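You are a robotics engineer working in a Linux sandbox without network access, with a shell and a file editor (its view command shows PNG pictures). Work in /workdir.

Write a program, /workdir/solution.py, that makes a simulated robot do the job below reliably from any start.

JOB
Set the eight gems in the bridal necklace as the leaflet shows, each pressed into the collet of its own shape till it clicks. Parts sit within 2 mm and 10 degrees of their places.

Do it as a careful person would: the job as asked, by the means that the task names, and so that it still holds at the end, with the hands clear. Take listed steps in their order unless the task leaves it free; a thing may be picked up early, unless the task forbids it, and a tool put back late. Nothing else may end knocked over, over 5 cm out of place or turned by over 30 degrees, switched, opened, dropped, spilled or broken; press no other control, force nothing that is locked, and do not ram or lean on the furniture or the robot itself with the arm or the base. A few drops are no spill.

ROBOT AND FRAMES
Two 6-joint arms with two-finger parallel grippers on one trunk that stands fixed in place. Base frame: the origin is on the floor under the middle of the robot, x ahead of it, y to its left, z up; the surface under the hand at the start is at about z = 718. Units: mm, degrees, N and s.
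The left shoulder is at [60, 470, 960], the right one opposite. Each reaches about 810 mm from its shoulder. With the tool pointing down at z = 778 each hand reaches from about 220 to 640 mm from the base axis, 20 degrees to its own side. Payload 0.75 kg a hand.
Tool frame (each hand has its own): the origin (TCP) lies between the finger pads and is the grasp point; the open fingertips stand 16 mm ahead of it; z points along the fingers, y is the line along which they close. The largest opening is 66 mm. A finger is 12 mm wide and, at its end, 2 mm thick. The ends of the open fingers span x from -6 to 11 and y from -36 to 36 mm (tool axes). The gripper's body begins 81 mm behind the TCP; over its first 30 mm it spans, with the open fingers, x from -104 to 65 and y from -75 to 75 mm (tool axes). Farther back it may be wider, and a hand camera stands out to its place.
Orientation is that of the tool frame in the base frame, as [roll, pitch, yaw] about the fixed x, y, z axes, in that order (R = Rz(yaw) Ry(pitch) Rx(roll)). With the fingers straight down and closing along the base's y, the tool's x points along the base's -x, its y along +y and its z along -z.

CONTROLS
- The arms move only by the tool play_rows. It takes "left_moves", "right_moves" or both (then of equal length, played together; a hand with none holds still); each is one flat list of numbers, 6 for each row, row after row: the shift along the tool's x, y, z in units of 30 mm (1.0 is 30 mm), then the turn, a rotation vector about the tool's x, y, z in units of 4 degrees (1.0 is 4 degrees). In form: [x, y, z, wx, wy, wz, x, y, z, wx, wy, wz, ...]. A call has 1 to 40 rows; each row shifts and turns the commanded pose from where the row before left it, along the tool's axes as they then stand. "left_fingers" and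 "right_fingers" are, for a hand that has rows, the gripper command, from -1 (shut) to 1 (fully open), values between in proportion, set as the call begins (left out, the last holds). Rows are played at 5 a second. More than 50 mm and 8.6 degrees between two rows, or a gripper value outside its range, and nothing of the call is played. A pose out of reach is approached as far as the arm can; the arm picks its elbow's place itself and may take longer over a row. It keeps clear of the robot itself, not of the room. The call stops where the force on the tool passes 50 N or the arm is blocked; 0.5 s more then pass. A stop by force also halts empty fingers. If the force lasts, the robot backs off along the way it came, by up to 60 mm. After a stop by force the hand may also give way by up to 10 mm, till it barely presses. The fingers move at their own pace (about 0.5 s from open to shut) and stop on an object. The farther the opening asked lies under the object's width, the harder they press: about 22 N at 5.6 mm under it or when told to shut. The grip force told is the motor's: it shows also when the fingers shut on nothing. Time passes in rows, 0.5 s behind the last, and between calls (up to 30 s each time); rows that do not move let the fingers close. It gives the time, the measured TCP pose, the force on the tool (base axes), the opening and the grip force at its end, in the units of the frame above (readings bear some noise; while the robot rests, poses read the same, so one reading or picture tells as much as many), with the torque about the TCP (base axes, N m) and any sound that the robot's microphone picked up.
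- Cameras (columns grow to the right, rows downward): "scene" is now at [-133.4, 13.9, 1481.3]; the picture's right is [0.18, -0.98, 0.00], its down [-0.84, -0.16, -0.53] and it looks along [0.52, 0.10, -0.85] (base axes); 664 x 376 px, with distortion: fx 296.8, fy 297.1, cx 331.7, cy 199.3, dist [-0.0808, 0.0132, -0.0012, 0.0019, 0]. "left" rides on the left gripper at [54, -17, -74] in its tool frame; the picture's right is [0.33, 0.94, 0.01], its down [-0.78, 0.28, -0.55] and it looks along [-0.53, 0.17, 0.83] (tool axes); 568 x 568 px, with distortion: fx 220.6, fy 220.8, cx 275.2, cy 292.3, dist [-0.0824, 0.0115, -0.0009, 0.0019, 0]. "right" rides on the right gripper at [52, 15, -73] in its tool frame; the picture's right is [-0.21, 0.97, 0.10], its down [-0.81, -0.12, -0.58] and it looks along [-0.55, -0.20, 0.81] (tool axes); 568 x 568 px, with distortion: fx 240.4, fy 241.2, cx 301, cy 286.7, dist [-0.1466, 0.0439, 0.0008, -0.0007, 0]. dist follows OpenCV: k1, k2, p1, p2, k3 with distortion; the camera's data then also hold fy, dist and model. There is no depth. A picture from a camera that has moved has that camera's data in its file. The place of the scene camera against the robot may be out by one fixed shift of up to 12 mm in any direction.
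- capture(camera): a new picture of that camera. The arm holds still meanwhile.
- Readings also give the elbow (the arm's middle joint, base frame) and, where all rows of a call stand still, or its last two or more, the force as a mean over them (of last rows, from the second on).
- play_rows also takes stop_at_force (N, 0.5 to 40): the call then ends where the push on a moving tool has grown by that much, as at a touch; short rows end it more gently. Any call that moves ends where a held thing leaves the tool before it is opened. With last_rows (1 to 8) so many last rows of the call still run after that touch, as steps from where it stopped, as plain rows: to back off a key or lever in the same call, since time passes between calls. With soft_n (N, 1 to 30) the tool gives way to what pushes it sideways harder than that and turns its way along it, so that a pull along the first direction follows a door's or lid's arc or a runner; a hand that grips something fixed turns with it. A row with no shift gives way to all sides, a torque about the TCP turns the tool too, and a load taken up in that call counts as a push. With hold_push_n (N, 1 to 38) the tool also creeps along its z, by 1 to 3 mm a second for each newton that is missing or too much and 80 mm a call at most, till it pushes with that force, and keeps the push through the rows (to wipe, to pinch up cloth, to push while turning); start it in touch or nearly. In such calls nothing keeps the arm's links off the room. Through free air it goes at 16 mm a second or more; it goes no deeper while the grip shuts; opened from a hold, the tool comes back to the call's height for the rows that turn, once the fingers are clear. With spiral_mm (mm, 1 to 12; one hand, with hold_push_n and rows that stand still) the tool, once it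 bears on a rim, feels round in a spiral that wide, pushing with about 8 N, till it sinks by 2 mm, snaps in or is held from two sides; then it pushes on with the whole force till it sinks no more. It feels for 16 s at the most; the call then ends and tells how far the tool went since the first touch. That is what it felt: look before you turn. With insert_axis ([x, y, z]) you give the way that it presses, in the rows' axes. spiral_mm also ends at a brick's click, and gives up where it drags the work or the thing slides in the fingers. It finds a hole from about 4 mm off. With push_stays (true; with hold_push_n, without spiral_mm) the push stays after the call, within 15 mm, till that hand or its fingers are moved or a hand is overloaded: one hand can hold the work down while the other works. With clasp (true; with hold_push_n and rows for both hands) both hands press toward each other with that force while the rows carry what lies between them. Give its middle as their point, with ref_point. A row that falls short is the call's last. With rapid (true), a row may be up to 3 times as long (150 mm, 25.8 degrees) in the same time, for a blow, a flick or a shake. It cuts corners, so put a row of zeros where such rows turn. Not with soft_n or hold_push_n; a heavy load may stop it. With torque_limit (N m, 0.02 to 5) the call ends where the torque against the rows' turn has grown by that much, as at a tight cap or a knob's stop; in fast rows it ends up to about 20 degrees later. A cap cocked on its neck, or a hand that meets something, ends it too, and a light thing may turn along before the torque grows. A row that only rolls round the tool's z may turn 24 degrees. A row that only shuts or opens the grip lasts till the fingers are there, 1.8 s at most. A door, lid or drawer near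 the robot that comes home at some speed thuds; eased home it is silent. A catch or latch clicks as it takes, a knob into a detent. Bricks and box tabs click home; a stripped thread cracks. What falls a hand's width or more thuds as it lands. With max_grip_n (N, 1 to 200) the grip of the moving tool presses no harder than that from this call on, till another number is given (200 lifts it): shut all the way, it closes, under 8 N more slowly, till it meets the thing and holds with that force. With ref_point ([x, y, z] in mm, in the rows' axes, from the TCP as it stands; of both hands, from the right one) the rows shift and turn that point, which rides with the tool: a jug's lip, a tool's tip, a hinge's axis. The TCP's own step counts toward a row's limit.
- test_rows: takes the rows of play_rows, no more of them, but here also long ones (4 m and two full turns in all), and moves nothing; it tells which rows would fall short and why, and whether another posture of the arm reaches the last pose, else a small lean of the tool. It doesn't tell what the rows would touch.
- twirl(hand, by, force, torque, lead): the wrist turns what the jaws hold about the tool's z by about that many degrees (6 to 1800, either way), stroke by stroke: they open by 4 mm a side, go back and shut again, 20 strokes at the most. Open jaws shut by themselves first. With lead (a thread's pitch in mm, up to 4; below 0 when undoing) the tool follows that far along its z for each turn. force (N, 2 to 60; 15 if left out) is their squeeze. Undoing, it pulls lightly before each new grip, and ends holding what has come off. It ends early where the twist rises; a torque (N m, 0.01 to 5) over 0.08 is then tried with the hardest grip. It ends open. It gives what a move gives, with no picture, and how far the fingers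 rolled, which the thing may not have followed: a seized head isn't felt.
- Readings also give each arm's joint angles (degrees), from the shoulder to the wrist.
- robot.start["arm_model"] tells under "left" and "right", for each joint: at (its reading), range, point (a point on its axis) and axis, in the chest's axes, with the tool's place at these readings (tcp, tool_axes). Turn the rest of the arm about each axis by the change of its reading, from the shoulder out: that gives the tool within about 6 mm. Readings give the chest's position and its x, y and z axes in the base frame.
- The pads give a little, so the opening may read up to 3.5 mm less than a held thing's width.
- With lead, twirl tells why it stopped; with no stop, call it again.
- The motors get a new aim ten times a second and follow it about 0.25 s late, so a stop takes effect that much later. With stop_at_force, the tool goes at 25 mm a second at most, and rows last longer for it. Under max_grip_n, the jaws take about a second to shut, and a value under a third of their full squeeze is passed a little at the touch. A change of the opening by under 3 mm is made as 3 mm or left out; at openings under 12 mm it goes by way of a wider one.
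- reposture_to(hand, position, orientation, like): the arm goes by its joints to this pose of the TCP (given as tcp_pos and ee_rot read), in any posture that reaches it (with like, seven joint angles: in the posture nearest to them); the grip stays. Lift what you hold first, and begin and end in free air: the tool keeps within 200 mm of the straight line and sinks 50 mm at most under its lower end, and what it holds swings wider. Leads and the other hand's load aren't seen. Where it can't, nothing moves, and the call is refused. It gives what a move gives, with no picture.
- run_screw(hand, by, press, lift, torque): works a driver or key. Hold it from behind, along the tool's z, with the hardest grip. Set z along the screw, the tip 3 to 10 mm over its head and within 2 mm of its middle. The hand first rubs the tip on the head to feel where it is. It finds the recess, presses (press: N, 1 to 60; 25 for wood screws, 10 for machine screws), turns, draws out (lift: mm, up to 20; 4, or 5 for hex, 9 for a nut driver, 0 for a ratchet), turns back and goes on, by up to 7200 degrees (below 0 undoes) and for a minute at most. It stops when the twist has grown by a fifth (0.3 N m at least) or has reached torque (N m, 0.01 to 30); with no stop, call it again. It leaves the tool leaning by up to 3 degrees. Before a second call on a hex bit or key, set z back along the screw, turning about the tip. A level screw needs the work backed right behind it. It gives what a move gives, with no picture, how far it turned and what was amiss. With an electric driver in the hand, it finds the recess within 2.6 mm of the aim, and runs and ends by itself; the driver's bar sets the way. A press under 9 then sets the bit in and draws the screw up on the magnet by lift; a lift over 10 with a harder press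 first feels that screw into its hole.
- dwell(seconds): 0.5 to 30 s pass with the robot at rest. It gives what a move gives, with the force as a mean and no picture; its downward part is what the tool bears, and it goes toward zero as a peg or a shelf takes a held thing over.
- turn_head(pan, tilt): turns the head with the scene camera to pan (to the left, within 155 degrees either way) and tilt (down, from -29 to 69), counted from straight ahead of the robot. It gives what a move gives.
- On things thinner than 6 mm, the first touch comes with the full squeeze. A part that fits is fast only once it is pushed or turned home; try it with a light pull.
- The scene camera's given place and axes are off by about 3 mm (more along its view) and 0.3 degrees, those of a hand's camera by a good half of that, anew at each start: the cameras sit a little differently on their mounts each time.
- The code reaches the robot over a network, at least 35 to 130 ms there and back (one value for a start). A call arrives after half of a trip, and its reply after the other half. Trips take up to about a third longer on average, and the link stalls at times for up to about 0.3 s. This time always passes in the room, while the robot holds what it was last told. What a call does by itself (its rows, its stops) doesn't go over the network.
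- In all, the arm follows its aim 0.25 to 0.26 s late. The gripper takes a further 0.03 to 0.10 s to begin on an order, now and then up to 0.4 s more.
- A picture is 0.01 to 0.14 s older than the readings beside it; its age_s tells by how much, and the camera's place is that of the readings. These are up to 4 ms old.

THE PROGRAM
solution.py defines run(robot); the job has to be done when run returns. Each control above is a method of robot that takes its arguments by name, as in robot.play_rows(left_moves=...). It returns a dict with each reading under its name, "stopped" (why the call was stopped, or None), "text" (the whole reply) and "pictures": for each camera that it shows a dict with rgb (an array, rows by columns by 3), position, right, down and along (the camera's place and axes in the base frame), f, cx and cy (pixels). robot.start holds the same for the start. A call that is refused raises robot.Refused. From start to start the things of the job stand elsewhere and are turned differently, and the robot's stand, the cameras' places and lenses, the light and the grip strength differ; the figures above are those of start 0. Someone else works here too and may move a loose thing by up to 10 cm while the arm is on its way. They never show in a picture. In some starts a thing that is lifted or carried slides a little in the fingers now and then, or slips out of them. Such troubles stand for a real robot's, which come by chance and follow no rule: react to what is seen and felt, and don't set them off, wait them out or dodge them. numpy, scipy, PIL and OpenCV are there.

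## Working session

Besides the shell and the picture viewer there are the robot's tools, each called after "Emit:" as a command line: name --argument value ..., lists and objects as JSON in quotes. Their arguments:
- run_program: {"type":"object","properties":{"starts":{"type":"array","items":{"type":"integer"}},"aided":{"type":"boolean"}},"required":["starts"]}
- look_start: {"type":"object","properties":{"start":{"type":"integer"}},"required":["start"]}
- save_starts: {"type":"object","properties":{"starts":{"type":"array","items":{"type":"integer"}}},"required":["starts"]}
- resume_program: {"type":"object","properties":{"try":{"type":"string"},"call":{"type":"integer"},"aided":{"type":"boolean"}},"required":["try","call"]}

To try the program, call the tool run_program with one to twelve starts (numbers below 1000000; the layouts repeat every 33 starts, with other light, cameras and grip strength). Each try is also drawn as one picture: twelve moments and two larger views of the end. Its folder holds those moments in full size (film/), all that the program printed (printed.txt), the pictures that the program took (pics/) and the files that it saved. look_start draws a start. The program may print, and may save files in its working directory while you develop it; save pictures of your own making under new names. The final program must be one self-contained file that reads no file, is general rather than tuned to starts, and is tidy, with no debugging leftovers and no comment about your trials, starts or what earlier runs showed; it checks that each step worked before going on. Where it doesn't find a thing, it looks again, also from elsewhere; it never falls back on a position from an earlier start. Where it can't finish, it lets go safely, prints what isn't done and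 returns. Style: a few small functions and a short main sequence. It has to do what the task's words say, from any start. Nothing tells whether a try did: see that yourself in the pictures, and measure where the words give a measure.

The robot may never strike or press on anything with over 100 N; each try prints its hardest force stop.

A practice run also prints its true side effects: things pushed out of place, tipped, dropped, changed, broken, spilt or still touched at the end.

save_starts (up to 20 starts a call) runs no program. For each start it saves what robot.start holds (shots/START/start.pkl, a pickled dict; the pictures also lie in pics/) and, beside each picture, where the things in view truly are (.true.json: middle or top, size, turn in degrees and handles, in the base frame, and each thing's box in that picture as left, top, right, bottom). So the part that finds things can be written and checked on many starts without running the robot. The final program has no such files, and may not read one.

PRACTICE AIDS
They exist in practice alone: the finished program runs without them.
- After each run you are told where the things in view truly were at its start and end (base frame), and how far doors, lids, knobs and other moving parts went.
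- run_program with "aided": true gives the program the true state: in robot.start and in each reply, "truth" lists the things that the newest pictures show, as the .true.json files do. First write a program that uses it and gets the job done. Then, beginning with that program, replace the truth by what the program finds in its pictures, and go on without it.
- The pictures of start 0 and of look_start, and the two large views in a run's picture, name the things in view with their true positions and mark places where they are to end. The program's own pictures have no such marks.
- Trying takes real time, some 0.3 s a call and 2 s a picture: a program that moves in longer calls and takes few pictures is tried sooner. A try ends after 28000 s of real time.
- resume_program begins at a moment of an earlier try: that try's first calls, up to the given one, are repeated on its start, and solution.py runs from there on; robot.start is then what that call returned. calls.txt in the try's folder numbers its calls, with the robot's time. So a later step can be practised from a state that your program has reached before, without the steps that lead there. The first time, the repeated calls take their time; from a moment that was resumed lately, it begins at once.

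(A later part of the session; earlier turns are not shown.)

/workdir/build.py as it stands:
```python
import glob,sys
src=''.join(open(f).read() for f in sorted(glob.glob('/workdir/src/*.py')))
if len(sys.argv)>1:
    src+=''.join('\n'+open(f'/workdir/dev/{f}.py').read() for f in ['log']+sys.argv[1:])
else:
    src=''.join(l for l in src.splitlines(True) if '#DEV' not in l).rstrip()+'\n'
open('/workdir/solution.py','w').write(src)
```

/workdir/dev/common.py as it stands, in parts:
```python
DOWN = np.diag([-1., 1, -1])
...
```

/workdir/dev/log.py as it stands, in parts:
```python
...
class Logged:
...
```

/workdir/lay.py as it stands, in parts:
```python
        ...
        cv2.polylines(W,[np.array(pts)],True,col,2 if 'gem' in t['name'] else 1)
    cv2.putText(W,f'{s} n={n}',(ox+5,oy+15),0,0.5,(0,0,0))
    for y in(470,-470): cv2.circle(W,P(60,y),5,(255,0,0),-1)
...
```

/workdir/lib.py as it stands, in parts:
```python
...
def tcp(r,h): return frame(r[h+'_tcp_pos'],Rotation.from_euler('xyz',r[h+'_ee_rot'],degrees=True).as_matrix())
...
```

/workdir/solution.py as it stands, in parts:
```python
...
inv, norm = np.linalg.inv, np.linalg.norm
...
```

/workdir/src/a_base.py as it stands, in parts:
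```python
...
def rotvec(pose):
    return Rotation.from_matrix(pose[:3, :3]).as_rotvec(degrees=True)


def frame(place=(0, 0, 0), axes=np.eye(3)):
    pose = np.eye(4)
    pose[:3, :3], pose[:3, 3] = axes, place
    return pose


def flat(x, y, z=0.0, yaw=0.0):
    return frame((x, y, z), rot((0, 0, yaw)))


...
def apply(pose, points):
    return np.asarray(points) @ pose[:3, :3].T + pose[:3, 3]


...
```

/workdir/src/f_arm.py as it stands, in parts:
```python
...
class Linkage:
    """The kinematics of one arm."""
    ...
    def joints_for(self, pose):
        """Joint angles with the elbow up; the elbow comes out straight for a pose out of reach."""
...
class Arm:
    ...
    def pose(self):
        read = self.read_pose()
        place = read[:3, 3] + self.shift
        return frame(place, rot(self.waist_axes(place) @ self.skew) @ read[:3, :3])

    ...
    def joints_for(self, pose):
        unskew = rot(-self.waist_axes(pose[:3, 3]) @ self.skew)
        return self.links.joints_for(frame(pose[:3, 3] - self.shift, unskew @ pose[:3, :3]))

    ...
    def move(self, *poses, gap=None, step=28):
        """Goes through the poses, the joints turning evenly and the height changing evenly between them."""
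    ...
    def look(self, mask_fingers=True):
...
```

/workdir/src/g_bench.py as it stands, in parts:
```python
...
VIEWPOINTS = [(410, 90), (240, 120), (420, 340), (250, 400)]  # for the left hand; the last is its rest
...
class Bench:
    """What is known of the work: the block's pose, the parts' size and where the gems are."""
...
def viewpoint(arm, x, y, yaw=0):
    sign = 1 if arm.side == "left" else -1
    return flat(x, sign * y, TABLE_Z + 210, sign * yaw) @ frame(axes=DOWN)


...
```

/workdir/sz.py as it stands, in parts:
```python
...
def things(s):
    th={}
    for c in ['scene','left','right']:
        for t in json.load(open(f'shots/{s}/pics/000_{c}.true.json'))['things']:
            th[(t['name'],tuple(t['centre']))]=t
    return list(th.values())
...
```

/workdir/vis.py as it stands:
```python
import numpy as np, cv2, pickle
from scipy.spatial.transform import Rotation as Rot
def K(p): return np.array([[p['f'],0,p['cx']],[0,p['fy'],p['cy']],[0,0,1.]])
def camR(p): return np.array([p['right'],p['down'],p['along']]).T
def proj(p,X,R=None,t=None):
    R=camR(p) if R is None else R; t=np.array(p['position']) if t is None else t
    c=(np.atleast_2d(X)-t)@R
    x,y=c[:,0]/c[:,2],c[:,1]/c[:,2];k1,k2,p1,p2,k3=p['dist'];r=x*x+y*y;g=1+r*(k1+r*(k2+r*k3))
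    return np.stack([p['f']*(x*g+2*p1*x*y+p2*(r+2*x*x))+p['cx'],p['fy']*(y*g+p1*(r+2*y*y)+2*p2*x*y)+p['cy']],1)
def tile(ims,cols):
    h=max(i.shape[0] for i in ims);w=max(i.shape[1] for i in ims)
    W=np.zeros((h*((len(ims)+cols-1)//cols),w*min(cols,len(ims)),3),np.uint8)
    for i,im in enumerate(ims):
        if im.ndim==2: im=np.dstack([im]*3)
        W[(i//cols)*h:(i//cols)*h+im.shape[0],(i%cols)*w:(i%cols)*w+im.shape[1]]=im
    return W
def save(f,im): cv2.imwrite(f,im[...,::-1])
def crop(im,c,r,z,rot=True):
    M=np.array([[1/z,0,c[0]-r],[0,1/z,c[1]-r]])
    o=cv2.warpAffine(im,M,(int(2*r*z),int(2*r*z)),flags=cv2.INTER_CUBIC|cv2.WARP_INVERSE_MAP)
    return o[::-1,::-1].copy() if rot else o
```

```bash
cd /workdir && cat src/f_arm.py src/g_bench.py; cat lib.py; cat dev/log.py
```

```text
# ---------------------------------------------------------------- an arm

JOINTS = [0, 1, 3, 4, 5, 6]  # waist, shoulder, elbow, forearm roll, wrist pitch, wrist roll
SLACK = np.array([0.15, 0.2, 0.42, 0.22, 0.28, 0.2])  # by how much friction makes each joint trail
SLACK_PER_MM = np.array([0, 0.0013, 0, 0, 0, 0])  # of reach
RUN_UP = np.array([0.25, 0.2, 0.4, 0.4, 0.4, 0.4])
STIFFNESS = np.array([5000, 4800, 5300, 4000, 6000, 4000])  # N mm per degree


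def angle_about(axis, a, b):
    return np.degrees(np.arctan2(np.linalg.det([axis, a, b]), a @ b - (a @ axis) * (b @ axis)))


class Linkage:
    """The kinematics of one arm."""

    def __init__(self, start, side):
        model = start["arm_model"][side]
        chest = frame(start["chest position"], np.transpose(start["chest axes"]))
        self.first, points, axes = (np.array(model[key], float)[JOINTS] for key in ("at", "point", "axis"))
        self.points, self.axes = apply(chest, points), unit(axes) @ chest[:3, :3].T
        self.first_pose = chest @ frame(model["tcp"], Rotation.from_matrix(model["tool_axes"]).inv().as_matrix())

    def pose_at(self, joints):
        pose = np.eye(4)
        for turn, point in zip(rot(self.axes * (joints - self.first)[:, None]), self.points):
            pose = pose @ frame(point - turn @ point, turn)
        return pose @ self.first_pose

    def joints_for(self, pose):
        """Joint angles with the elbow up; the elbow comes out straight for a pose out of reach."""
        axes, (shoulder, elbow, wrist) = self.axes, self.points[[1, 2, 4]]
        motion = pose @ inv(self.first_pose)
        upper, fore, goal = elbow - shoulder, wrist - elbow, apply(motion, wrist) - shoulder
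        turn = np.zeros(6)
        turn[0] = angle_about(axes[0], upper + fore, goal)
        bend = (goal @ goal - upper @ upper - fore @ fore) / (2 * norm(upper) * norm(fore))
        turn[2] = np.degrees(np.arccos(np.clip(bend, -1, 1))) - angle_about(axes[2], upper, fore)
        waist, bent = rot(axes[0] * turn[0]), rot(axes[2] * turn[2])
        turn[1] = angle_about(axes[1], upper + bent @ fore, waist.T @ goal)
        rest = (waist @ rot(axes[1] * turn[1]) @ bent).T @ motion[:3, :3]
        pitch, last = angle_about(axes[4], axes[3], axes[5]), rest @ axes[5]
        turn[4] = np.sign(pitch) * np.degrees(np.arccos(np.clip(axes[3] @ last, -1, 1))) - pitch
        pitched = rot(axes[4] * turn[4])
        turn[3] = angle_about(axes[3], pitched @ axes[5], last)
        turn[5] = angle_about(axes[5], axes[4], (rot(axes[3] * turn[3]) @ pitched).T @ rest @ axes[4])
        return wrap(self.first + turn)

    def outward(self, place):
        return place[:2] - self.points[1, :2]


class Arm:
    """One arm with its camera. Its poses are the readings put right by what it has seen."""

    def __init__(self, robot, side):
        self.robot, self.side, self.reply = robot, side, robot.start
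        self.links = Linkage(robot.start, side)
        self.told = self.aimed = self.links.first  # the last command, with and without the slack
        self.sense = np.zeros(6)  # the way each joint last turned
        self.sag = np.zeros(6)
        self.shift, self.skew = np.zeros(3), np.zeros(3)
        self.mount = inv(View(robot.start["pictures"][side]).read) @ self.read_pose()
        self.white = np.ones(3, np.float32)
        self.clicked = False

    def reading(self, name):
        return np.array(self.reply[f"{self.side}_{name}"], float)

    def read_pose(self):
        axes = Rotation.from_euler("xyz", self.reading("ee_rot"), degrees=True).as_matrix()
        return frame(self.reading("tcp_pos"), axes)

    def waist_axes(self, place):
        return rot((0, 0, np.degrees(np.arctan2(*self.links.outward(place)[::-1]))))

    def pose(self):
        read = self.read_pose()
        place = read[:3, 3] + self.shift
        return frame(place, rot(self.waist_axes(place) @ self.skew) @ read[:3, :3])

    def is_at(self, pose):
        """Takes note of where the tool truly is."""
        read = self.read_pose()
        self.shift = pose[:3, 3] - read[:3, 3]
        self.skew = self.waist_axes(pose[:3, 3]).T @ rotvec(pose @ inv(read))

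    def joints_for(self, pose):
        unskew = rot(-self.waist_axes(pose[:3, 3]) @ self.skew)
        return self.links.joints_for(frame(pose[:3, 3] - self.shift, unskew @ pose[:3, :3]))

    def send(self, commands, gap=None):
        """Plays joint commands as rows; gap is the opening to ask of the fingers."""
        poses = [self.links.pose_at(joints) for joints in [self.told, *commands]]
        steps = [inv(a) @ b for a, b in zip(poses, poses[1:])]
        call = {f"{self.side}_moves": np.ravel([[s[:3, 3] / 30, rotvec(s) / 4] for s in steps]).tolist()}
        if gap is not None:
            call[f"{self.side}_fingers"] = float(np.clip(gap / 33 - 1, -1, 1))
        self.reply = self.robot.play_rows(**call)
        self.told = commands[-1]
        self.clicked |= bool(re.search("heard:.*(snap|click)", self.reply["text"]))
        if self.reply["stopped"]:
            self.told = self.aimed = self.links.joints_for(self.read_pose())
            self.sense = np.zeros(6)
            raise Trouble(f"the {self.side} arm stopped: {self.reply['stopped']}")

    def follow(self, path, gap=None, trust=0.0):
        """Moves through joint angles, allowing for friction and sag; trust: how much to learn of the sag."""
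        commands = []
        for joints in np.array(path) - self.sag:
            self.sense = np.clip(self.sense + (joints - self.aimed) / 0.1, -1, 1)
            self.aimed = joints
            reach = norm(self.links.outward(self.links.pose_at(joints)[:3, 3]))
            commands.append(joints + self.sense * (SLACK + SLACK_PER_MM * reach))
        for first in range(0, len(commands), 40):
            self.send(commands[first:first + 40], gap)
        self.sag = self.sag + trust * (self.links.joints_for(self.read_pose()) - path[-1])

    def move(self, *poses, gap=None, step=28):
        """Goes through the poses, the joints turning evenly and the height changing evenly between them."""
        path = [self.aimed + self.sag]
        for pose in poses:
            start, end = path[-1], self.joints_for(pose)
            rough = [self.links.pose_at(joints) for joints in np.linspace(start, end, 9)]
            pace = max(max(norm(b[:3, 3] - a[:3, 3]) / step, norm(rotvec(inv(a) @ b)) / 6)
                       for a, b in zip(rough, rough[1:]))
            for share in np.linspace(0, 1, int(8 * pace) + 2)[1:]:
                between = self.links.pose_at(start + share * (end - start))
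                between[2, 3] = rough[0][2, 3] + share * (rough[-1][2, 3] - rough[0][2, 3])
                path.append(self.links.joints_for(between))
        self.follow(path[1:], gap, trust=1)

    def settle(self, pose, within, tries=4):
        """Comes down onto a pose with the same run-up in every joint, till the reading agrees."""
        goal, above = self.joints_for(pose), self.joints_for(raised(pose, 3))
        back = above - RUN_UP * np.sign(goal - above + 0.01)
        for _ in range(tries):
            here = self.pose()
            start = self.joints_for(raised(here, max(pose[2, 3] + 3 - here[2, 3], 0)))
            self.follow([start, start, (start + back) / 2, back, back, (back + above) / 2, above, goal], trust=0.6)
            print("      settle", self.pose()[:3, 3] - pose[:3, 3])  #DEV
            if norm(self.pose()[:3, 3] - pose[:3, 3]) < within:
                break

    def sink(self, depth):
        """Lowers the aim; gives how far the tool stays above it."""
        aim = self.links.pose_at(self.aimed + self.sag)
        self.follow([self.links.joints_for(raised(aim, -d)) for d in np.linspace(0, depth, int(depth / 4) + 2)[1:]])
        return self.read_pose()[2, 3] - aim[2, 3] + depth

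    def touch_down(self, distance):
        """Goes down till the tool rests lightly on something that is about this far below it."""
        for depth in (distance + 4, 4, 4, 4, 4):
            if self.sink(depth) > 2.5:
                return
        raise Trouble("felt nothing under the hand")

    def push(self, force):
        """Sets the joints' springs so that the tool presses straight down with this force."""
        joints = self.links.joints_for(self.read_pose())
        places = np.array([self.links.pose_at(joints + step)[:3, 3] for step in 0.01 * np.eye(7, 6)])
        levers = np.degrees(places[:6] - places[6]) / 0.01
        change = levers @ ((self.reading("force") - (0, 0, force)) * (0.5, 0.5, 1)) / STIFFNESS
        self.aimed = self.aimed + change
        self.send([self.told + share * change for share in (0.25, 0.5, 0.75, 1, 1)])

    def grip(self, gap):
        self.send([self.told] * 3, gap)

    def look(self, mask_fingers=True):
        view = View(self.robot.capture(camera=self.side)["pictures"][self.side])
        view.rgb /= self.white
        view.place = self.pose() @ inv(self.mount)
        for finger in finger_corners(self.reading("finger_gap")) * mask_fingers:
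            view.hide(self.mount, finger[:12], 2)
            view.hide(self.mount, finger[8:], 4)
        return view


# ---------------------------------------------------------------- the map of the bench

TABLE_Z = 718  # roughly; the block tells it exactly
WORK_AREA = flat(450, 0, TABLE_Z)
VIEWPOINTS = [(410, 90), (240, 120), (420, 340), (250, 400)]  # for the left hand; the last is its rest


class Gem:
    def __init__(self, kind, pose):
        self.kind, self.pose = kind, pose


class Bench:
    """What is known of the work: the block's pose, the parts' size and where the gems are."""

    def __init__(self, robot):
        self.arms = [Arm(robot, "left"), Arm(robot, "right")]
        self.size, self.block = 1.0, None
        self.loose, self.set = [], []

    def in_view(self, view, pose):
        return scaled(inv(view.place) @ pose, 1 / self.size)

    def in_room(self, view, pose):
        return view.place @ scaled(pose, self.size)

    def on_block(self, x, y, z, yaw=0):
        return self.block @ scaled(flat(x, y, z, yaw), self.size)

    def block_place(self, points):
        return apply(inv(self.block), points) / self.size


def viewpoint(arm, x, y, yaw=0):
    sign = 1 if arm.side == "left" else -1
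    return flat(x, sign * y, TABLE_Z + 210, sign * yaw) @ frame(axes=DOWN)


def calibrate_camera(arm, views):
    """Finds the camera's colour cast from the table and its true mounting from the fingertips."""
    steps = np.arange(-250, 250, 8)
    table = [colours[valid] for colours, valid in (v.from_above(inv(v.place) @ WORK_AREA, steps, steps, 0) for v in views)]
    table = np.concatenate(table) + 1
    cast = np.median((table / table[:, 1:2])[table[:, 1] >= np.median(table[:, 1])], 0)
    tips = [finger[:8] for finger in finger_corners(arm.reading("finger_gap"))]
    ...
import glob,pickle,json,time,os,sys
for _f in sorted(glob.glob('/workdir/src/*.py')): exec(compile(open(_f).read(),_f,'exec'))
from vis import tile,save,crop
np.set_printoptions(suppress=True,linewidth=200,precision=2)
def tcp(r,h): return frame(r[h+'_tcp_pos'],Rotation.from_euler('xyz',r[h+'_ee_rot'],degrees=True).as_matrix())
def mkview(pic,r,h):
    v=View(pic);v.tool=inv(v.read)@tcp(r,h)
    for f in finger_corners(r[h+'_finger_gap']): v.hide(v.tool,f,5)
    return v
def draw_gem(v,kind,P,r=42,z=4.5,rgb=None):
    c=v.pixels(P,np.array([[0,0,6.]]))[0];im=crop(np.clip(v.rgb if rgb is None else rgb,0,255).astype(np.uint8),c,r,z,False)
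    for p in (outline_of(v,P,gem_corners(kind),36)[1]-c+r)*z: cv2.circle(im,tuple((p*16).round().astype(int)),14,(0,0,255),-1,cv2.LINE_AA,4)
    return im[::-1,::-1].copy()
def label(im,t,y=14): cv2.putText(im,t,(3,y),0,.45,(255,255,0),1,cv2.LINE_AA);return im
def readlog(run):
    f=open(glob.glob(f'/workdir/runs/{run:03d}_*/log.pkl')[0],'rb');L=[]
    while True:
        try: L.append(pickle.load(f))
        except EOFError: return L
import pickle, time as _time, os
np.set_printoptions(suppress=True, linewidth=200, precision=2)
class Logged:
    def __init__(s, robot):
        s._r = robot; s.start = robot.start; s.Refused = robot.Refused; s.n = 0
        s.f = open('log.pkl', 'wb'); pickle.dump(('start', {}, robot.start), s.f); s.last = robot.start
    def __getattr__(s, name):
        def call(**kw):
            r = getattr(s._r, name)(**kw); s.n += 1; s.last = r
            pickle.dump((name, kw, r), s.f); s.f.flush()
            return r
        return call
```

View /workdir/start0/pics/000_scene.png

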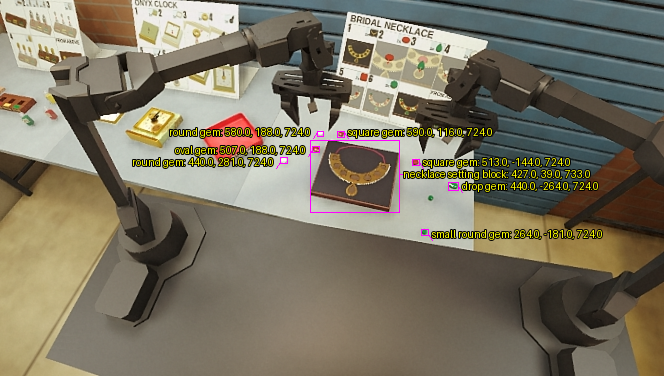

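View /workdir/start0/pics/000_left.png

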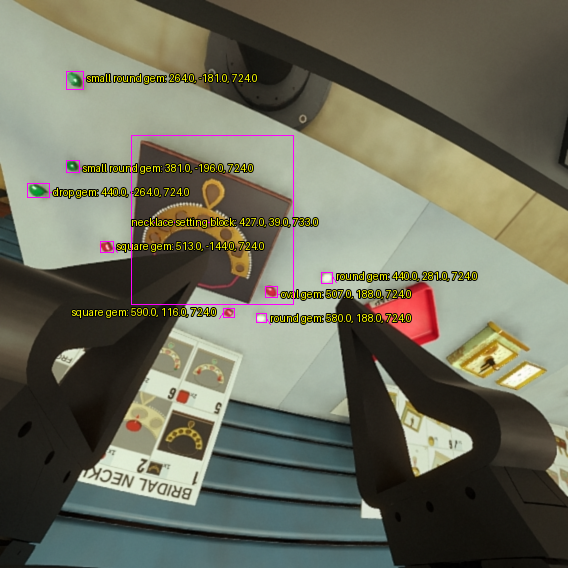

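```bash
cd /workdir && cat dev/common.py dev/exp3.py; cat sz.py; cat closeups.py; cat vis.py; ls runs runs/011*; ls shots/0 shots/0/pics
```

```text
DOWN = np.diag([-1., 1, -1])
def up(pose, dz): return flat(0, 0, dz) @ pose
def grasp(grip, tilt, height):
    """tool pose in the gem's axes (mm)"""
    return flat(0, 0, height + 5 * abs(np.sin(np.radians(tilt))), grip - 90) @ frame(axes=rot((0, tilt, 0)) @ DOWN) @ frame(-TIP)
def truth(robot, name, near):
    return min((t for t in robot.last['truth'] if name in t['name']), key=lambda t: norm(np.array(t['centre'][:2]) - near[:2]))
def say(arm, tag):
    r = arm.reply; extra = [l for l in r['text'].split('\n') if not l.startswith(('left_', 'right_', 'chest', 'head', 'time', 'right joints', 'left joints'))]
    print(arm.robot.n, tag, 't', r['time'], 'p', arm.pose()[:3, 3], 'lag', arm.pose()[:3, 3] - arm.pose_at(arm.told)[:3, 3], 'F', arm.reading('force'), 'gap', arm.reading('finger_gap'), arm.reading('finger_force'), r['stopped'] or '', extra or '')
def land(arm, pose, tol=1.0, tries=3, **kw):
    if not hasattr(arm, 'lag'): arm.lag = np.zeros(3)
    out = unit((pose[:3, 3] - arm.points[1]) * (1, 1, 0)); side = np.cross(out, (0, 0, 1))
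    for i in range(tries):
        aim = frame(-arm.lag) @ pose
        arm.move(up(aim, 25), frame(6 * side) @ up(aim, 35), up(aim, 15), aim, step=12, **kw)
        e = arm.pose()[:3, 3] - pose[:3, 3]; arm.lag += e * (1 if norm(e) > 1.5 else .6)
        if norm(e) < tol: break
    print('  land', i, e)
def jac(arm, q):
    p = arm.pose_at(q)[:3, 3]
    return np.array([(arm.pose_at(q + d)[:3, 3] - p) / .01 for d in .01 * np.eye(6)]).T
def pick0(R, kind, G, s, h=4):
    g = grasp(kind.grips[0], 0, h)
    R.move(up(G @ g, 60), gap=40)
    for dz in (15, 0, 0):
        v = R.look(); lev = scaled(inv(v.read) @ G, 1 / s); pl = min(gem_spots(v, lev, kind.colour, 25)[0], key=norm)
        P, e = fit_gem(v, kind, lev @ flat(*pl), (5, 5, .1, .01, .01, 3), (3, 3, 2, 2, 1.5, 1.3)); G = v.read @ scaled(P, s)
        land(R, up(G @ g, dz))
    v = R.look(); P, e = fit_gem(v, kind, scaled(inv(v.read) @ G, 1 / s), (3, 3, .1, .01, .01, 1))
    R.play([R.told] * 5, gap=0); say(R, 'shut'); v = R.look()
    P, e = fit_gem(v, kind, P, (3, 3, .1, .01, .01, 1))
    R.move(up(G @ g, 80))
    return inv(scaled(P, s)) @ v.tool
def over0(R, B, S, g, s, dzs=(15, 5, 5)):
    R.move(up(B @ S @ g, 50))
    for dz in dzs:
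        v = R.look(); Q = see_block(v, scaled(inv(v.read) @ B, 1 / s)); B = v.read @ scaled(Q, s)
        land(R, up(B @ S @ g, dz), .6)
    return B
def run(robot):
    robot = Logged(robot)
    for h, sg in (('left', 1), ('right', -1)):
        A = Arm(robot, h)
        for r in (330, 560):
            A.move(frame((60 + r * .8, sg * (470 - r * .6), 850), DOWN)); q = A.told.copy(); E = []
            v = np.array([1, 2, -1.5, 1, -1, 1.])
            for d in (1, -1, 1, -1):
                A.play([q - d * v * a for a in (1, 2, 2, 1.5, 1, .5, 0)]); E.append((A.joints_for(A.pose()) - A.joints_for(A.pose_at(q))))
            E = np.array(E); print(h[0], r, 'half', (E[1::2].mean(0) - E[::2].mean(0)) / 2 * np.sign(v), 'sag', E.mean(0))
        A.move(frame((330, sg * 330, 1000), DOWN))
import json,numpy as np
from scipy.optimize import linprog
D={}
def things(s):
    th={}
    for c in ['scene','left','right']:
        for t in json.load(open(f'shots/{s}/pics/000_{c}.true.json'))['things']:
            th[(t['name'],tuple(t['centre']))]=t
    return list(th.values())
if __name__=='__main__':
  for s in range(33):
    T=things(s);b=[t for t in T if 'block' in t['name']][0]
    sc=(b['size'][0]/250+b['size'][1]/225)/2
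    for t in T: D.setdefault(t['name'],[]).append((np.array(t['size']),sc))
  for k,v in D.items():
    lo=np.max([(a-.5)/s for a,s in v],0);hi=np.min([(a+.5)/s for a,s in v],0)
    print(k,lo.round(2),hi.round(2))
from lib import *
def views(run):
    L=readlog(run);out=[];r=L[0][2]
    for i,(n,kw,rep) in enumerate(L):
        if n=='capture':
            h=kw['camera']
            if h=='scene': continue
            v=mkview(rep['pictures'][h],r,h);v.i=i;v.h=h;v.r=r;v.truth=rep.get('truth');v.raw=rep['pictures'][h]['rgb'];out.append(v)
        elif 'time' in rep: r=rep
    return out
if __name__=='__main__':
    V=views(int(sys.argv[1]));a=int(sys.argv[2]) if len(sys.argv)>2 else 0;b=int(sys.argv[3]) if len(sys.argv)>3 else 9999
    R=int(sys.argv[4]) if len(sys.argv)>4 else 65
    ims=[label(crop(v.raw,v.pixels(v.tool,np.array([[2,0,14.]]))[0],R,160/R),f'{v.i}') for v in V if a<=v.i<=b]
    save('pics/m1.png',tile(ims[:25],5))
import numpy as np, cv2, pickle
from scipy.spatial.transform import Rotation as Rot
def K(p): return np.array([[p['f'],0,p['cx']],[0,p['fy'],p['cy']],[0,0,1.]])
def camR(p): return np.array([p['right'],p['down'],p['along']]).T
def proj(p,X,R=None,t=None):
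    R=camR(p) if R is None else R; t=np.array(p['position']) if t is None else t
    c=(np.atleast_2d(X)-t)@R
    x,y=c[:,0]/c[:,2],c[:,1]/c[:,2];k1,k2,p1,p2,k3=p['dist'];r=x*x+y*y;g=1+r*(k1+r*(k2+r*k3))
    return np.stack([p['f']*(x*g+2*p1*x*y+p2*(r+2*x*x))+p['cx'],p['fy']*(y*g+p1*(r+2*y*y)+2*p2*x*y)+p['cy']],1)
def tile(ims,cols):
    h=max(i.shape[0] for i in ims);w=max(i.shape[1] for i in ims)
    W=np.zeros((h*((len(ims)+cols-1)//cols),w*min(cols,len(ims)),3),np.uint8)
    for i,im in enumerate(ims):
        if im.ndim==2: im=np.dstack([im]*3)
        W[(i//cols)*h:(i//cols)*h+im.shape[0],(i%cols)*w:(i%cols)*w+im.shape[1]]=im
    return W
def save(f,im): cv2.imwrite(f,im[...,::-1])
def crop(im,c,r,z,rot=True):
    M=np.array([[1/z,0,c[0]-r],[0,1/z,c[1]-r]])
    o=cv2.warpAffine(im,M,(int(2*r*z),int(2*r*z)),flags=cv2.INTER_CUBIC|cv2.WARP_INVERSE_MAP)
    return o[::-1,::-1].copy() if rot else o
runs:
002_start1
004_start0
005_start0
006_start0
007_start0
008_start0
010_start0
011_start5
012_start1
012_start11
012_start2
012_start3
012_start31
012_start34
012_start4
012_start7

runs/011_start5:
calls.txt
film
film.png
log.pkl
pics
printed.txt
solution.py
shots/0:
pics
start.pkl

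shots/0/pics:
000_left.json
000_left.png
000_left.true.json
000_right.json
000_right.png
000_right.true.json
000_scene.json
000_scene.png
000_scene.true.json
```

```bash
cd /workdir && export OMP_NUM_THREADS=1 && cat > lay2.py <<'E'
from lib import *
from sz import things
ims=[]
for s in range(33):
    T={}
    for k in (s,s+33,s+66):
        if os.path.exists(f'shots/{k}'):
            for t in things(k): T[(t['name'],round(t['centre'][0]/15),round(t['centre'][1]/15))]=t
            break
    im=np.full((300,400,3),235,np.uint8)
    P=lambda p:(int(200-p[1]/2.8),int(290-p[0]/2.8))
    for sg in (1,-1):
        cv2.circle(im,P((60,470*sg)),int(594/2.8),(200,200,200),1);cv2.circle(im,P((60,470*sg)),int(716/2.8),(200,200,255),1)
    n=0
    for t in T.values():
        c=t['centre']
        if 'gem' in t['name']:
            col={'oval':(255,0,0),'drop':(0,150,0),'round':(0,0,255),'square':(200,0,120),'small':(0,200,200)}[t['name'].split()[0]]
            cv2.circle(im,P(c),4,col,-1);n+=1
        else:
            sz=t['size'];pts=apply(flat(c[0],c[1],0,t.get('turn',t.get('yaw',0))),box((-sz[0]/2,sz[0]/2),(-sz[1]/2,sz[1]/2),[0]))[[0,1,3,2]]
            cv2.polylines(im,[np.array([P(p) for p in pts])],True,(0,0,0),1)
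    cv2.putText(im,f'{s} n={n}',(3,14),0,.5,(0,0,0),1);cv2.rectangle(im,(0,0),(399,299),(0,0,0))
    ims.append(im)
save('pics/m1.png',tile(ims,5))
print(things(0))
E
python lay2.py; cat shots/0/pics/000_left.true.json | head -c 900
```

```text
[{'name': 'oval gem', 'centre': [507.0, 188.0, 724.0], 'size': [28.0, 20.0, 12.0], 'yaw': 64.0, 'tilt': 0, 'foot_top_z': [718.0, 730.0], 'box': [526, 241, 547, 255]}, {'name': 'drop gem', 'centre': [440.0, -264.0, 724.0], 'size': [21.0, 30.0, 12.0], 'yaw': 7.0, 'tilt': 0, 'foot_top_z': [718.0, 730.0], 'box': [257, 255, 274, 267]}, {'name': 'round gem', 'centre': [440.0, 281.0, 724.0], 'size': [20.0, 20.0, 12.0], 'yaw': -122.0, 'tilt': 0, 'foot_top_z': [718.0, 730.0]}, {'name': 'round gem', 'centre': [580.0, 188.0, 724.0], 'size': [20.0, 20.0, 12.0], 'yaw': 172.0, 'tilt': 0, 'foot_top_z': [718.0, 730.0]}, {'name': 'square gem', 'centre': [513.0, -144.0, 724.0], 'size': [18.0, 18.0, 12.0], 'yaw': -154.0, 'tilt': 0, 'foot_top_z': [718.0, 730.0], 'box': [336, 276, 349, 290]}, {'name': 'square gem', 'centre': [590.0, 116.0, 724.0], 'size': [18.0, 18.0, 12.0], 'yaw': 71.0, 'tilt': 0, 'foot_top_z': [718.0, 730.0]}, {'name': 'small round gem', 'centre': [381.0, -196.0, 724.0], 'size': [15.0, 15.0, 12.0], 'yaw': -145.0, 'tilt': 0, 'foot_top_z': [718.0, 730.0], 'box': [290, 214, 300, 225]}, {'name': 'small round gem', 'centre': [264.0, -181.0, 724.0], 'size': [15.0, 15.0, 12.0], 'yaw': -171.0, 'tilt': 0, 'foot_top_z': [718.0, 730.0], 'box': [277, 128, 289, 141]}, {'name': 'necklace setting block', 'centre': [427.0, 39.0, 733.0], 'size': [242.0, 218.0, 30.0], 'yaw': -93.0, 'tilt': 0, 'foot_top_z': [718.0, 749.0], 'box': [366, 112, 581, 290]}]
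{"time_s": 0.0, "things": [{"name": "oval gem", "centre": [507.0, 188.0, 724.0], "size": [28.0, 20.0, 12.0], "yaw": 64.0, "tilt": 0, "foot_top_z": [718.0, 730.0], "box": [265, 286, 277, 297]}, {"name": "drop gem", "centre": [440.0, -264.0, 724.0], "size": [21.0, 30.0, 12.0], "yaw": 7.0, "tilt": 0, "foot_top_z": [718.0, 730.0], "box": [27, 183, 49, 197]}, {"name": "round gem", "centre": [440.0, 281.0, 724.0], "size": [20.0, 20.0, 12.0], "yaw": -122.0, "tilt": 0, "foot_top_z": [718.0, 730.0], "box": [321, 272, 332, 283]}, {"name": "round gem", "centre": [580.0, 188.0, 724.0], "size": [20.0, 20.0, 12.0], "yaw": 172.0, "tilt": 0, "foot_top_z": [718.0, 730.0], "box": [256, 313, 266, 322]}, {"name": "square gem", "centre": [513.0, -144.0, 724.0], "size": [18.0, 18.0, 12.0], "yaw": -154.0, "tilt": 0, "foot_top_z": [718.0, 730.0], "box": [100, 241, 113, 252]}, {"name": "square gem", "centre": [5
```

View /workdir/pics/m1.png

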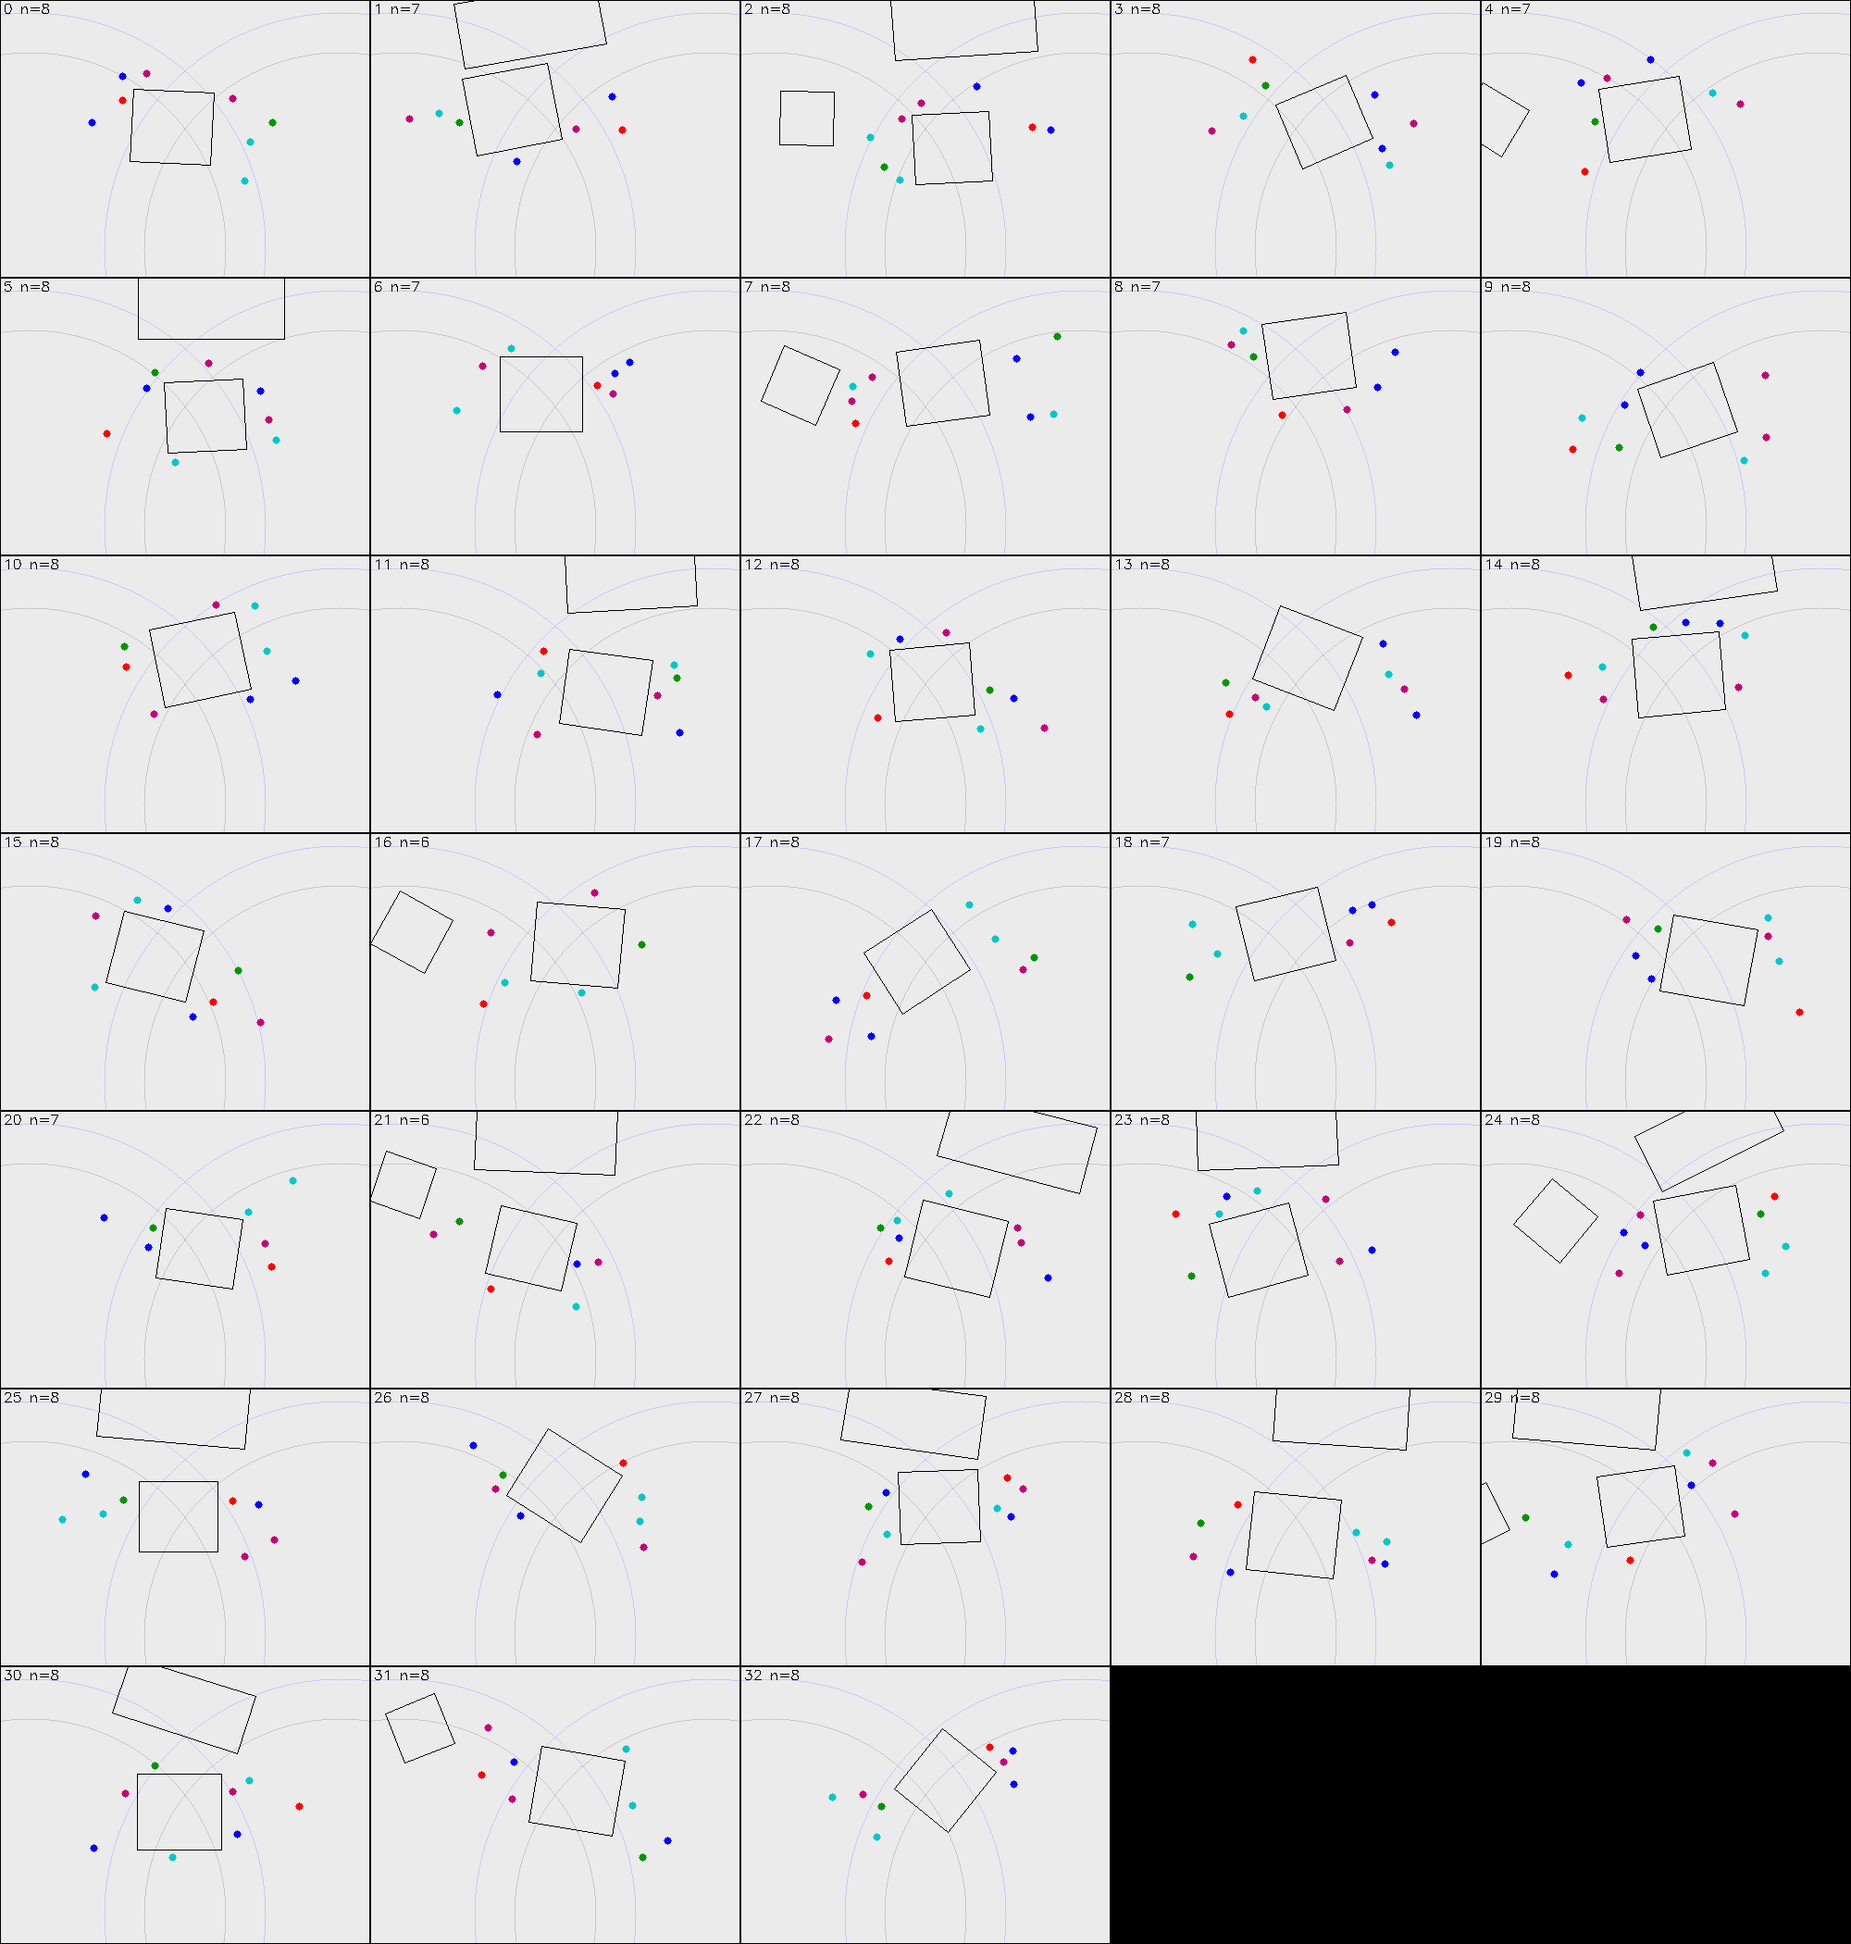

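```bash
cd /workdir && export OMP_NUM_THREADS=1 && cat > t20.py <<'E'
from lib import *
from sz import things
P=[]
for s in range(33):
    st=pickle.load(open(f'shots/{s}/start.pkl','rb'))
    P.append(np.r_[st['left_tcp_pos'],st['right_tcp_pos'],rotvec(frame(axes=DOWN)@tcp(st,'left')),rotvec(frame(axes=DOWN)@tcp(st,'right'))])
P=np.array(P);print(P.min(0));print(P.max(0))
L=Linkage(st,'left')
for x,y in VIEWPOINTS+[(430,60),(200,130),(440,330),(230,370)]:
    print(x,y,L.joints_for(flat(x,y,TABLE_Z+210)@frame(axes=DOWN)))
print(st['arm_model']['left']['range'])
D=[]
for s in range(33):
    T=things(s);b=[t for t in T if 'block' in t['name']][0]
    D+= [np.array(t['centre'][:2])-b['centre'][:2] for t in T if 'gem' in t['name']]
D=np.array(D);print(np.sort(norm(D,axis=1))[-10:],D.min(0),D.max(0))
print(st.keys())
E
python t20.py
```

```text
[ 283.    -3.2  963.   268.1 -363.9  961.5   -1.     0.4    0.     0.1    0.4   -0.3]
[ 432.9  309.8 1072.5  472.9  -31.  1066.9   -0.3    0.9    0.3    1.     0.9   -0. ]
410 90 [47.33 34.74 63.79  0.03 81.5  47.28]
240 120 [ 62.75  11.13 101.37   0.04  67.52  62.69]
420 340 [ 19.82   9.28 103.96   0.01  66.8   19.77]
250 400 [ 20.17 -24.02 139.74   0.01  64.32  20.11]
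430 60 [47.91 44.34 46.6   0.03 89.09 47.87]
200 130 [ 67.59   6.66 107.54   0.05  65.81  67.52]
440 330 [20.19 13.13 98.5   0.01 68.42 20.14]
230 370 [ 30.41 -25.17 140.59   0.02  64.62  30.35]
[[-175.0, 175.0], [-104.0, 70.0], [0.0, 0.0], [2.0, 178.0], [-175.0, 175.0], [-105.0, 126.0], [-175.0, 175.0]]
[351.14 351.55 354.24 355.03 364.4  365.09 366.51 370.83 373.08 376.83] [-234. -364.] [205. 351.]
dict_keys(['stopped', 'text', 'time', 'left_tcp_pos', 'left_ee_rot', 'left_force', 'left_wrist_torque', 'left_finger_gap', 'left_finger_force', 'left_joint angles', 'left_elbow', 'right_tcp_pos', 'right_ee_rot', 'right_force', 'right_wrist_torque', 'right_finger_gap', 'right_finger_force', 'right_joint angles', 'right_elbow', 'chest position', 'chest axes', 'head pan, tilt', 'pictures', 'arm_model'])
```

```bash
cd /workdir && export OMP_NUM_THREADS=1 && python - <<'E'
s=open('src/g_bench.py').read()
s=s.replace('VIEWPOINTS = [(410, 90), (240, 120), (420, 340), (250, 400)]','VIEWPOINTS = [(210, 130), (425, 70), (430, 330), (230, 370)]')
open('src/g_bench.py','w').write(s)
E
cat > dev/exp4.py <<'E'
def run(robot):
    robot = Logged(robot)
    b = Bench(robot)
    for arm in b.arms: arm.move(viewpoint(arm, *VIEWPOINTS[-1]), gap=40)
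    for arm in b.arms:
        for p in VIEWPOINTS:
            arm.move(viewpoint(arm, *p)); arm.look()
            print(arm.pose()[:3,3]-viewpoint(arm,*p)[:3,3], file=open('o.txt','a'))
E
python build.py exp4
```

```text
(no output)
```

Emit:
run_program --starts '[100,101,102,103]' --aided true

```text
start 100: the program ran to its end; ended at 27 s after 18 calls; force stops 0; side effects: none; picture: runs/013_start100/film.png
truly, at the start (base frame, mm): oval gem middle [418.0, -203.0, 725.0], turned -85.0 degrees; drop gem middle [440.0, 291.0, 725.0], turned 79.0 degrees; round gem middle [324.0, 117.0, 725.0], turned 157.0 degrees; round gem middle [519.0, -171.0, 725.0], turned 0.0 degrees; square gem middle [421.0, -64.0, 725.0], turned -89.0 degrees; square gem middle [452.0, 442.0, 725.0], turned -142.0 degrees; small round gem middle [609.0, -64.0, 725.0], turned -47.0 degrees; small round gem middle [468.0, 351.0, 725.0], turned -26.0 degrees; necklace setting block middle [481.0, 130.0, 735.0], turned -79.0 degrees; leaflet middle [738.0, 76.0, 856.0], turned -80.0 degrees
truly, at the end (base frame, mm): oval gem middle [418.0, -203.0, 725.0], turned -85.0 degrees; round gem middle [324.0, 117.0, 725.0], turned 157.0 degrees; square gem middle [421.0, -64.0, 725.0], turned -89.0 degrees; square gem middle [452.0, 442.0, 725.0], turned -142.0 degrees; small round gem middle [468.0, 351.0, 725.0], turned -26.0 degrees; scrap tray middle [412.0, 630.0, 734.0], turned -64.0 degrees; necklace setting block middle [481.0, 130.0, 735.0], turned -79.0 degrees

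start 101: the program ran to its end; ended at 27 s after 18 calls; force stops 0; side effects: none; picture: runs/013_start101/film.png
truly, at the start (base frame, mm): oval gem middle [426.0, -324.0, 725.0], turned 20.0 degrees; drop gem middle [306.0, 126.0, 725.0], turned -65.0 degrees; round gem middle [550.0, -156.0, 725.0], turned -164.0 degrees; round gem middle [419.0, -379.0, 725.0], turned -84.0 degrees; square gem middle [500.0, 12.0, 725.0], turned 45.0 degrees; square gem middle [451.0, 72.0, 725.0], turned -131.0 degrees; small round gem middle [267.0, 76.0, 725.0], turned 88.0 degrees; small round gem middle [394.0, 166.0, 725.0], turned 175.0 degrees; necklace setting block middle [364.0, -81.0, 733.0], turned -87.0 degrees; leaflet middle [742.0, -117.0, 855.0], turned -86.0 degrees; scrap tray middle [453.0, 360.0, 733.0], turned -91.0 degrees
truly, at the end (base frame, mm): oval gem middle [426.0, -324.0, 725.0], turned 20.0 degrees; drop gem middle [306.0, 126.0, 725.0], turned -65.0 degrees; round gem middle [419.0, -379.0, 725.0], turned -84.0 degrees; small round gem middle [267.0, 76.0, 725.0], turned 88.0 degrees; small round gem middle [394.0, 166.0, 725.0], turned 175.0 degrees; scrap tray middle [453.0, 360.0, 733.0], turned -91.0 degrees; knurled dome nut middle [281.0, 695.0, 782.0], turned -59.0 degrees; minute hand middle [298.0, 704.0, 772.0], turned -59.0 degrees; hour hand middle [291.0, 700.0, 764.0], turned -59.0 degrees; necklace setting block middle [364.0, -81.0, 733.0], turned -87.0 degrees; knurled ring nut middle [281.0, 695.0, 755.0], turned -59.0 degrees; stained dial middle [281.0, 695.0, 755.0], turned -59.0 degrees; onyx clock case middle [276.0, 692.0, 750.0], turned -59.0 degrees

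start 102: the program ran to its end; ended at 28 s after 18 calls; force stops 0; side effects: none; picture: runs/013_start102/film.png
truly, at the start (base frame, mm): oval gem middle [630.0, 131.0, 716.0], turned 100.0 degrees; drop gem middle [554.0, 91.0, 716.0], turned -20.0 degrees; round gem middle [363.0, -261.0, 716.0], turned 74.0 degrees; square gem middle [438.0, -356.0, 716.0], turned 62.0 degrees; square gem middle [415.0, 254.0, 716.0], turned 89.0 degrees; small round gem middle [312.0, -285.0, 716.0], turned 161.0 degrees; small round gem middle [462.0, 159.0, 716.0], turned 2.0 degrees; necklace setting block middle [443.0, -86.0, 725.0], turned -67.0 degrees
truly, at the end (base frame, mm): oval gem middle [630.0, 131.0, 716.0], turned 100.0 degrees; drop gem middle [554.0, 91.0, 716.0], turned -20.0 degrees; round gem middle [363.0, -261.0, 716.0], turned 74.0 degrees; square gem middle [438.0, -356.0, 716.0], turned 62.0 degrees; square gem middle [415.0, 254.0, 716.0], turned 89.0 degrees; small round gem middle [312.0, -285.0, 716.0], turned 161.0 degrees; scrap tray middle [573.0, 383.0, 726.0], turned -52.0 degrees; necklace setting block middle [443.0, -86.0, 725.0], turned -67.0 degrees

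start 103: the program ran to its end; ended at 27 s after 18 calls; force stops 0; side effects: none; picture: runs/013_start103/film.png
truly, at the start (base frame, mm): oval gem middle [294.0, 245.0, 729.0], turned 151.0 degrees; drop gem middle [442.0, 213.0, 729.0], turned -98.0 degrees; round gem middle [562.0, 257.0, 729.0], turned 32.0 degrees; round gem middle [631.0, 46.0, 729.0], turned 107.0 degrees; square gem middle [499.0, -225.0, 729.0], turned -47.0 degrees; square gem middle [574.0, 180.0, 729.0], turned 31.0 degrees; small round gem middle [601.0, 109.0, 729.0], turned 160.0 degrees; small round gem middle [530.0, -141.0, 729.0], turned 88.0 degrees; scrap tray middle [448.0, 525.0, 737.0], turned -121.0 degrees; necklace setting block middle [451.0, 64.0, 739.0], turned -81.0 degrees
truly, at the end (base frame, mm): oval gem middle [294.0, 245.0, 729.0], turned 151.0 degrees; round gem middle [562.0, 257.0, 729.0], turned 32.0 degrees; round gem middle [631.0, 46.0, 729.0], turned 107.0 degrees; square gem middle [499.0, -225.0, 729.0], turned -47.0 degrees; square gem middle [574.0, 180.0, 729.0], turned 31.0 degrees; small round gem middle [530.0, -141.0, 729.0], turned 88.0 degrees; scrap tray middle [448.0, 525.0, 737.0], turned -121.0 degrees; necklace setting block middle [451.0, 64.0, 739.0], turned -81.0 degrees
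```

```bash
cd /workdir && export OMP_NUM_THREADS=1 && cat runs/013_start100/o.txt; cat >> lib.py <<'E'
def readdir(d):
    f=open(f'/workdir/runs/{d}/log.pkl','rb');L=[]
    while True:
        try: L.append(pickle.load(f))
        except Exception: return L
class Replay:
    """plays a log back to the program"""
    class Refused(Exception): pass
    def __init__(s,d):
        s.L=readdir(d);s.start=s.last=s.L[0][2];s.n=0
    def __getattr__(s,name):
        def call(**kw):
            s.n+=1;n,k,r=s.L[s.n];assert n==name,(s.n,n,name);s.last=r;return r
        return call
E
python - <<'E'
from lib import *
L=readdir('013_start103')
save('pics/m1.png',tile([cv2.resize(r['pictures'][k['camera']]['rgb'][::-1,::-1],None,fx=.7,fy=.7,interpolation=cv2.INTER_AREA) for n,k,r in L if n=='capture'],4))
print([ (n,list(r.get('pictures',{}))) for n,k,r in L][:5]);print(L[4][2].keys())
E
```

```text
[ 1.2  3.5 -3.4]
[ 1.4  1.4 -2.3]
[ 0.9 -2.1  2. ]
[-0.9  0.7  0.7]
[ 1.3 -4.  -0.7]
[-0.6  0.3 -3.7]
[0.  3.4 0.5]
[ 2.1 -1.4  1.3]
[('start', ['scene', 'right', 'left']), ('play_rows', []), ('play_rows', []), ('play_rows', []), ('capture', ['left'])]
dict_keys(['stopped', 'text', 'taken', 'truth', 'pictures'])
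```

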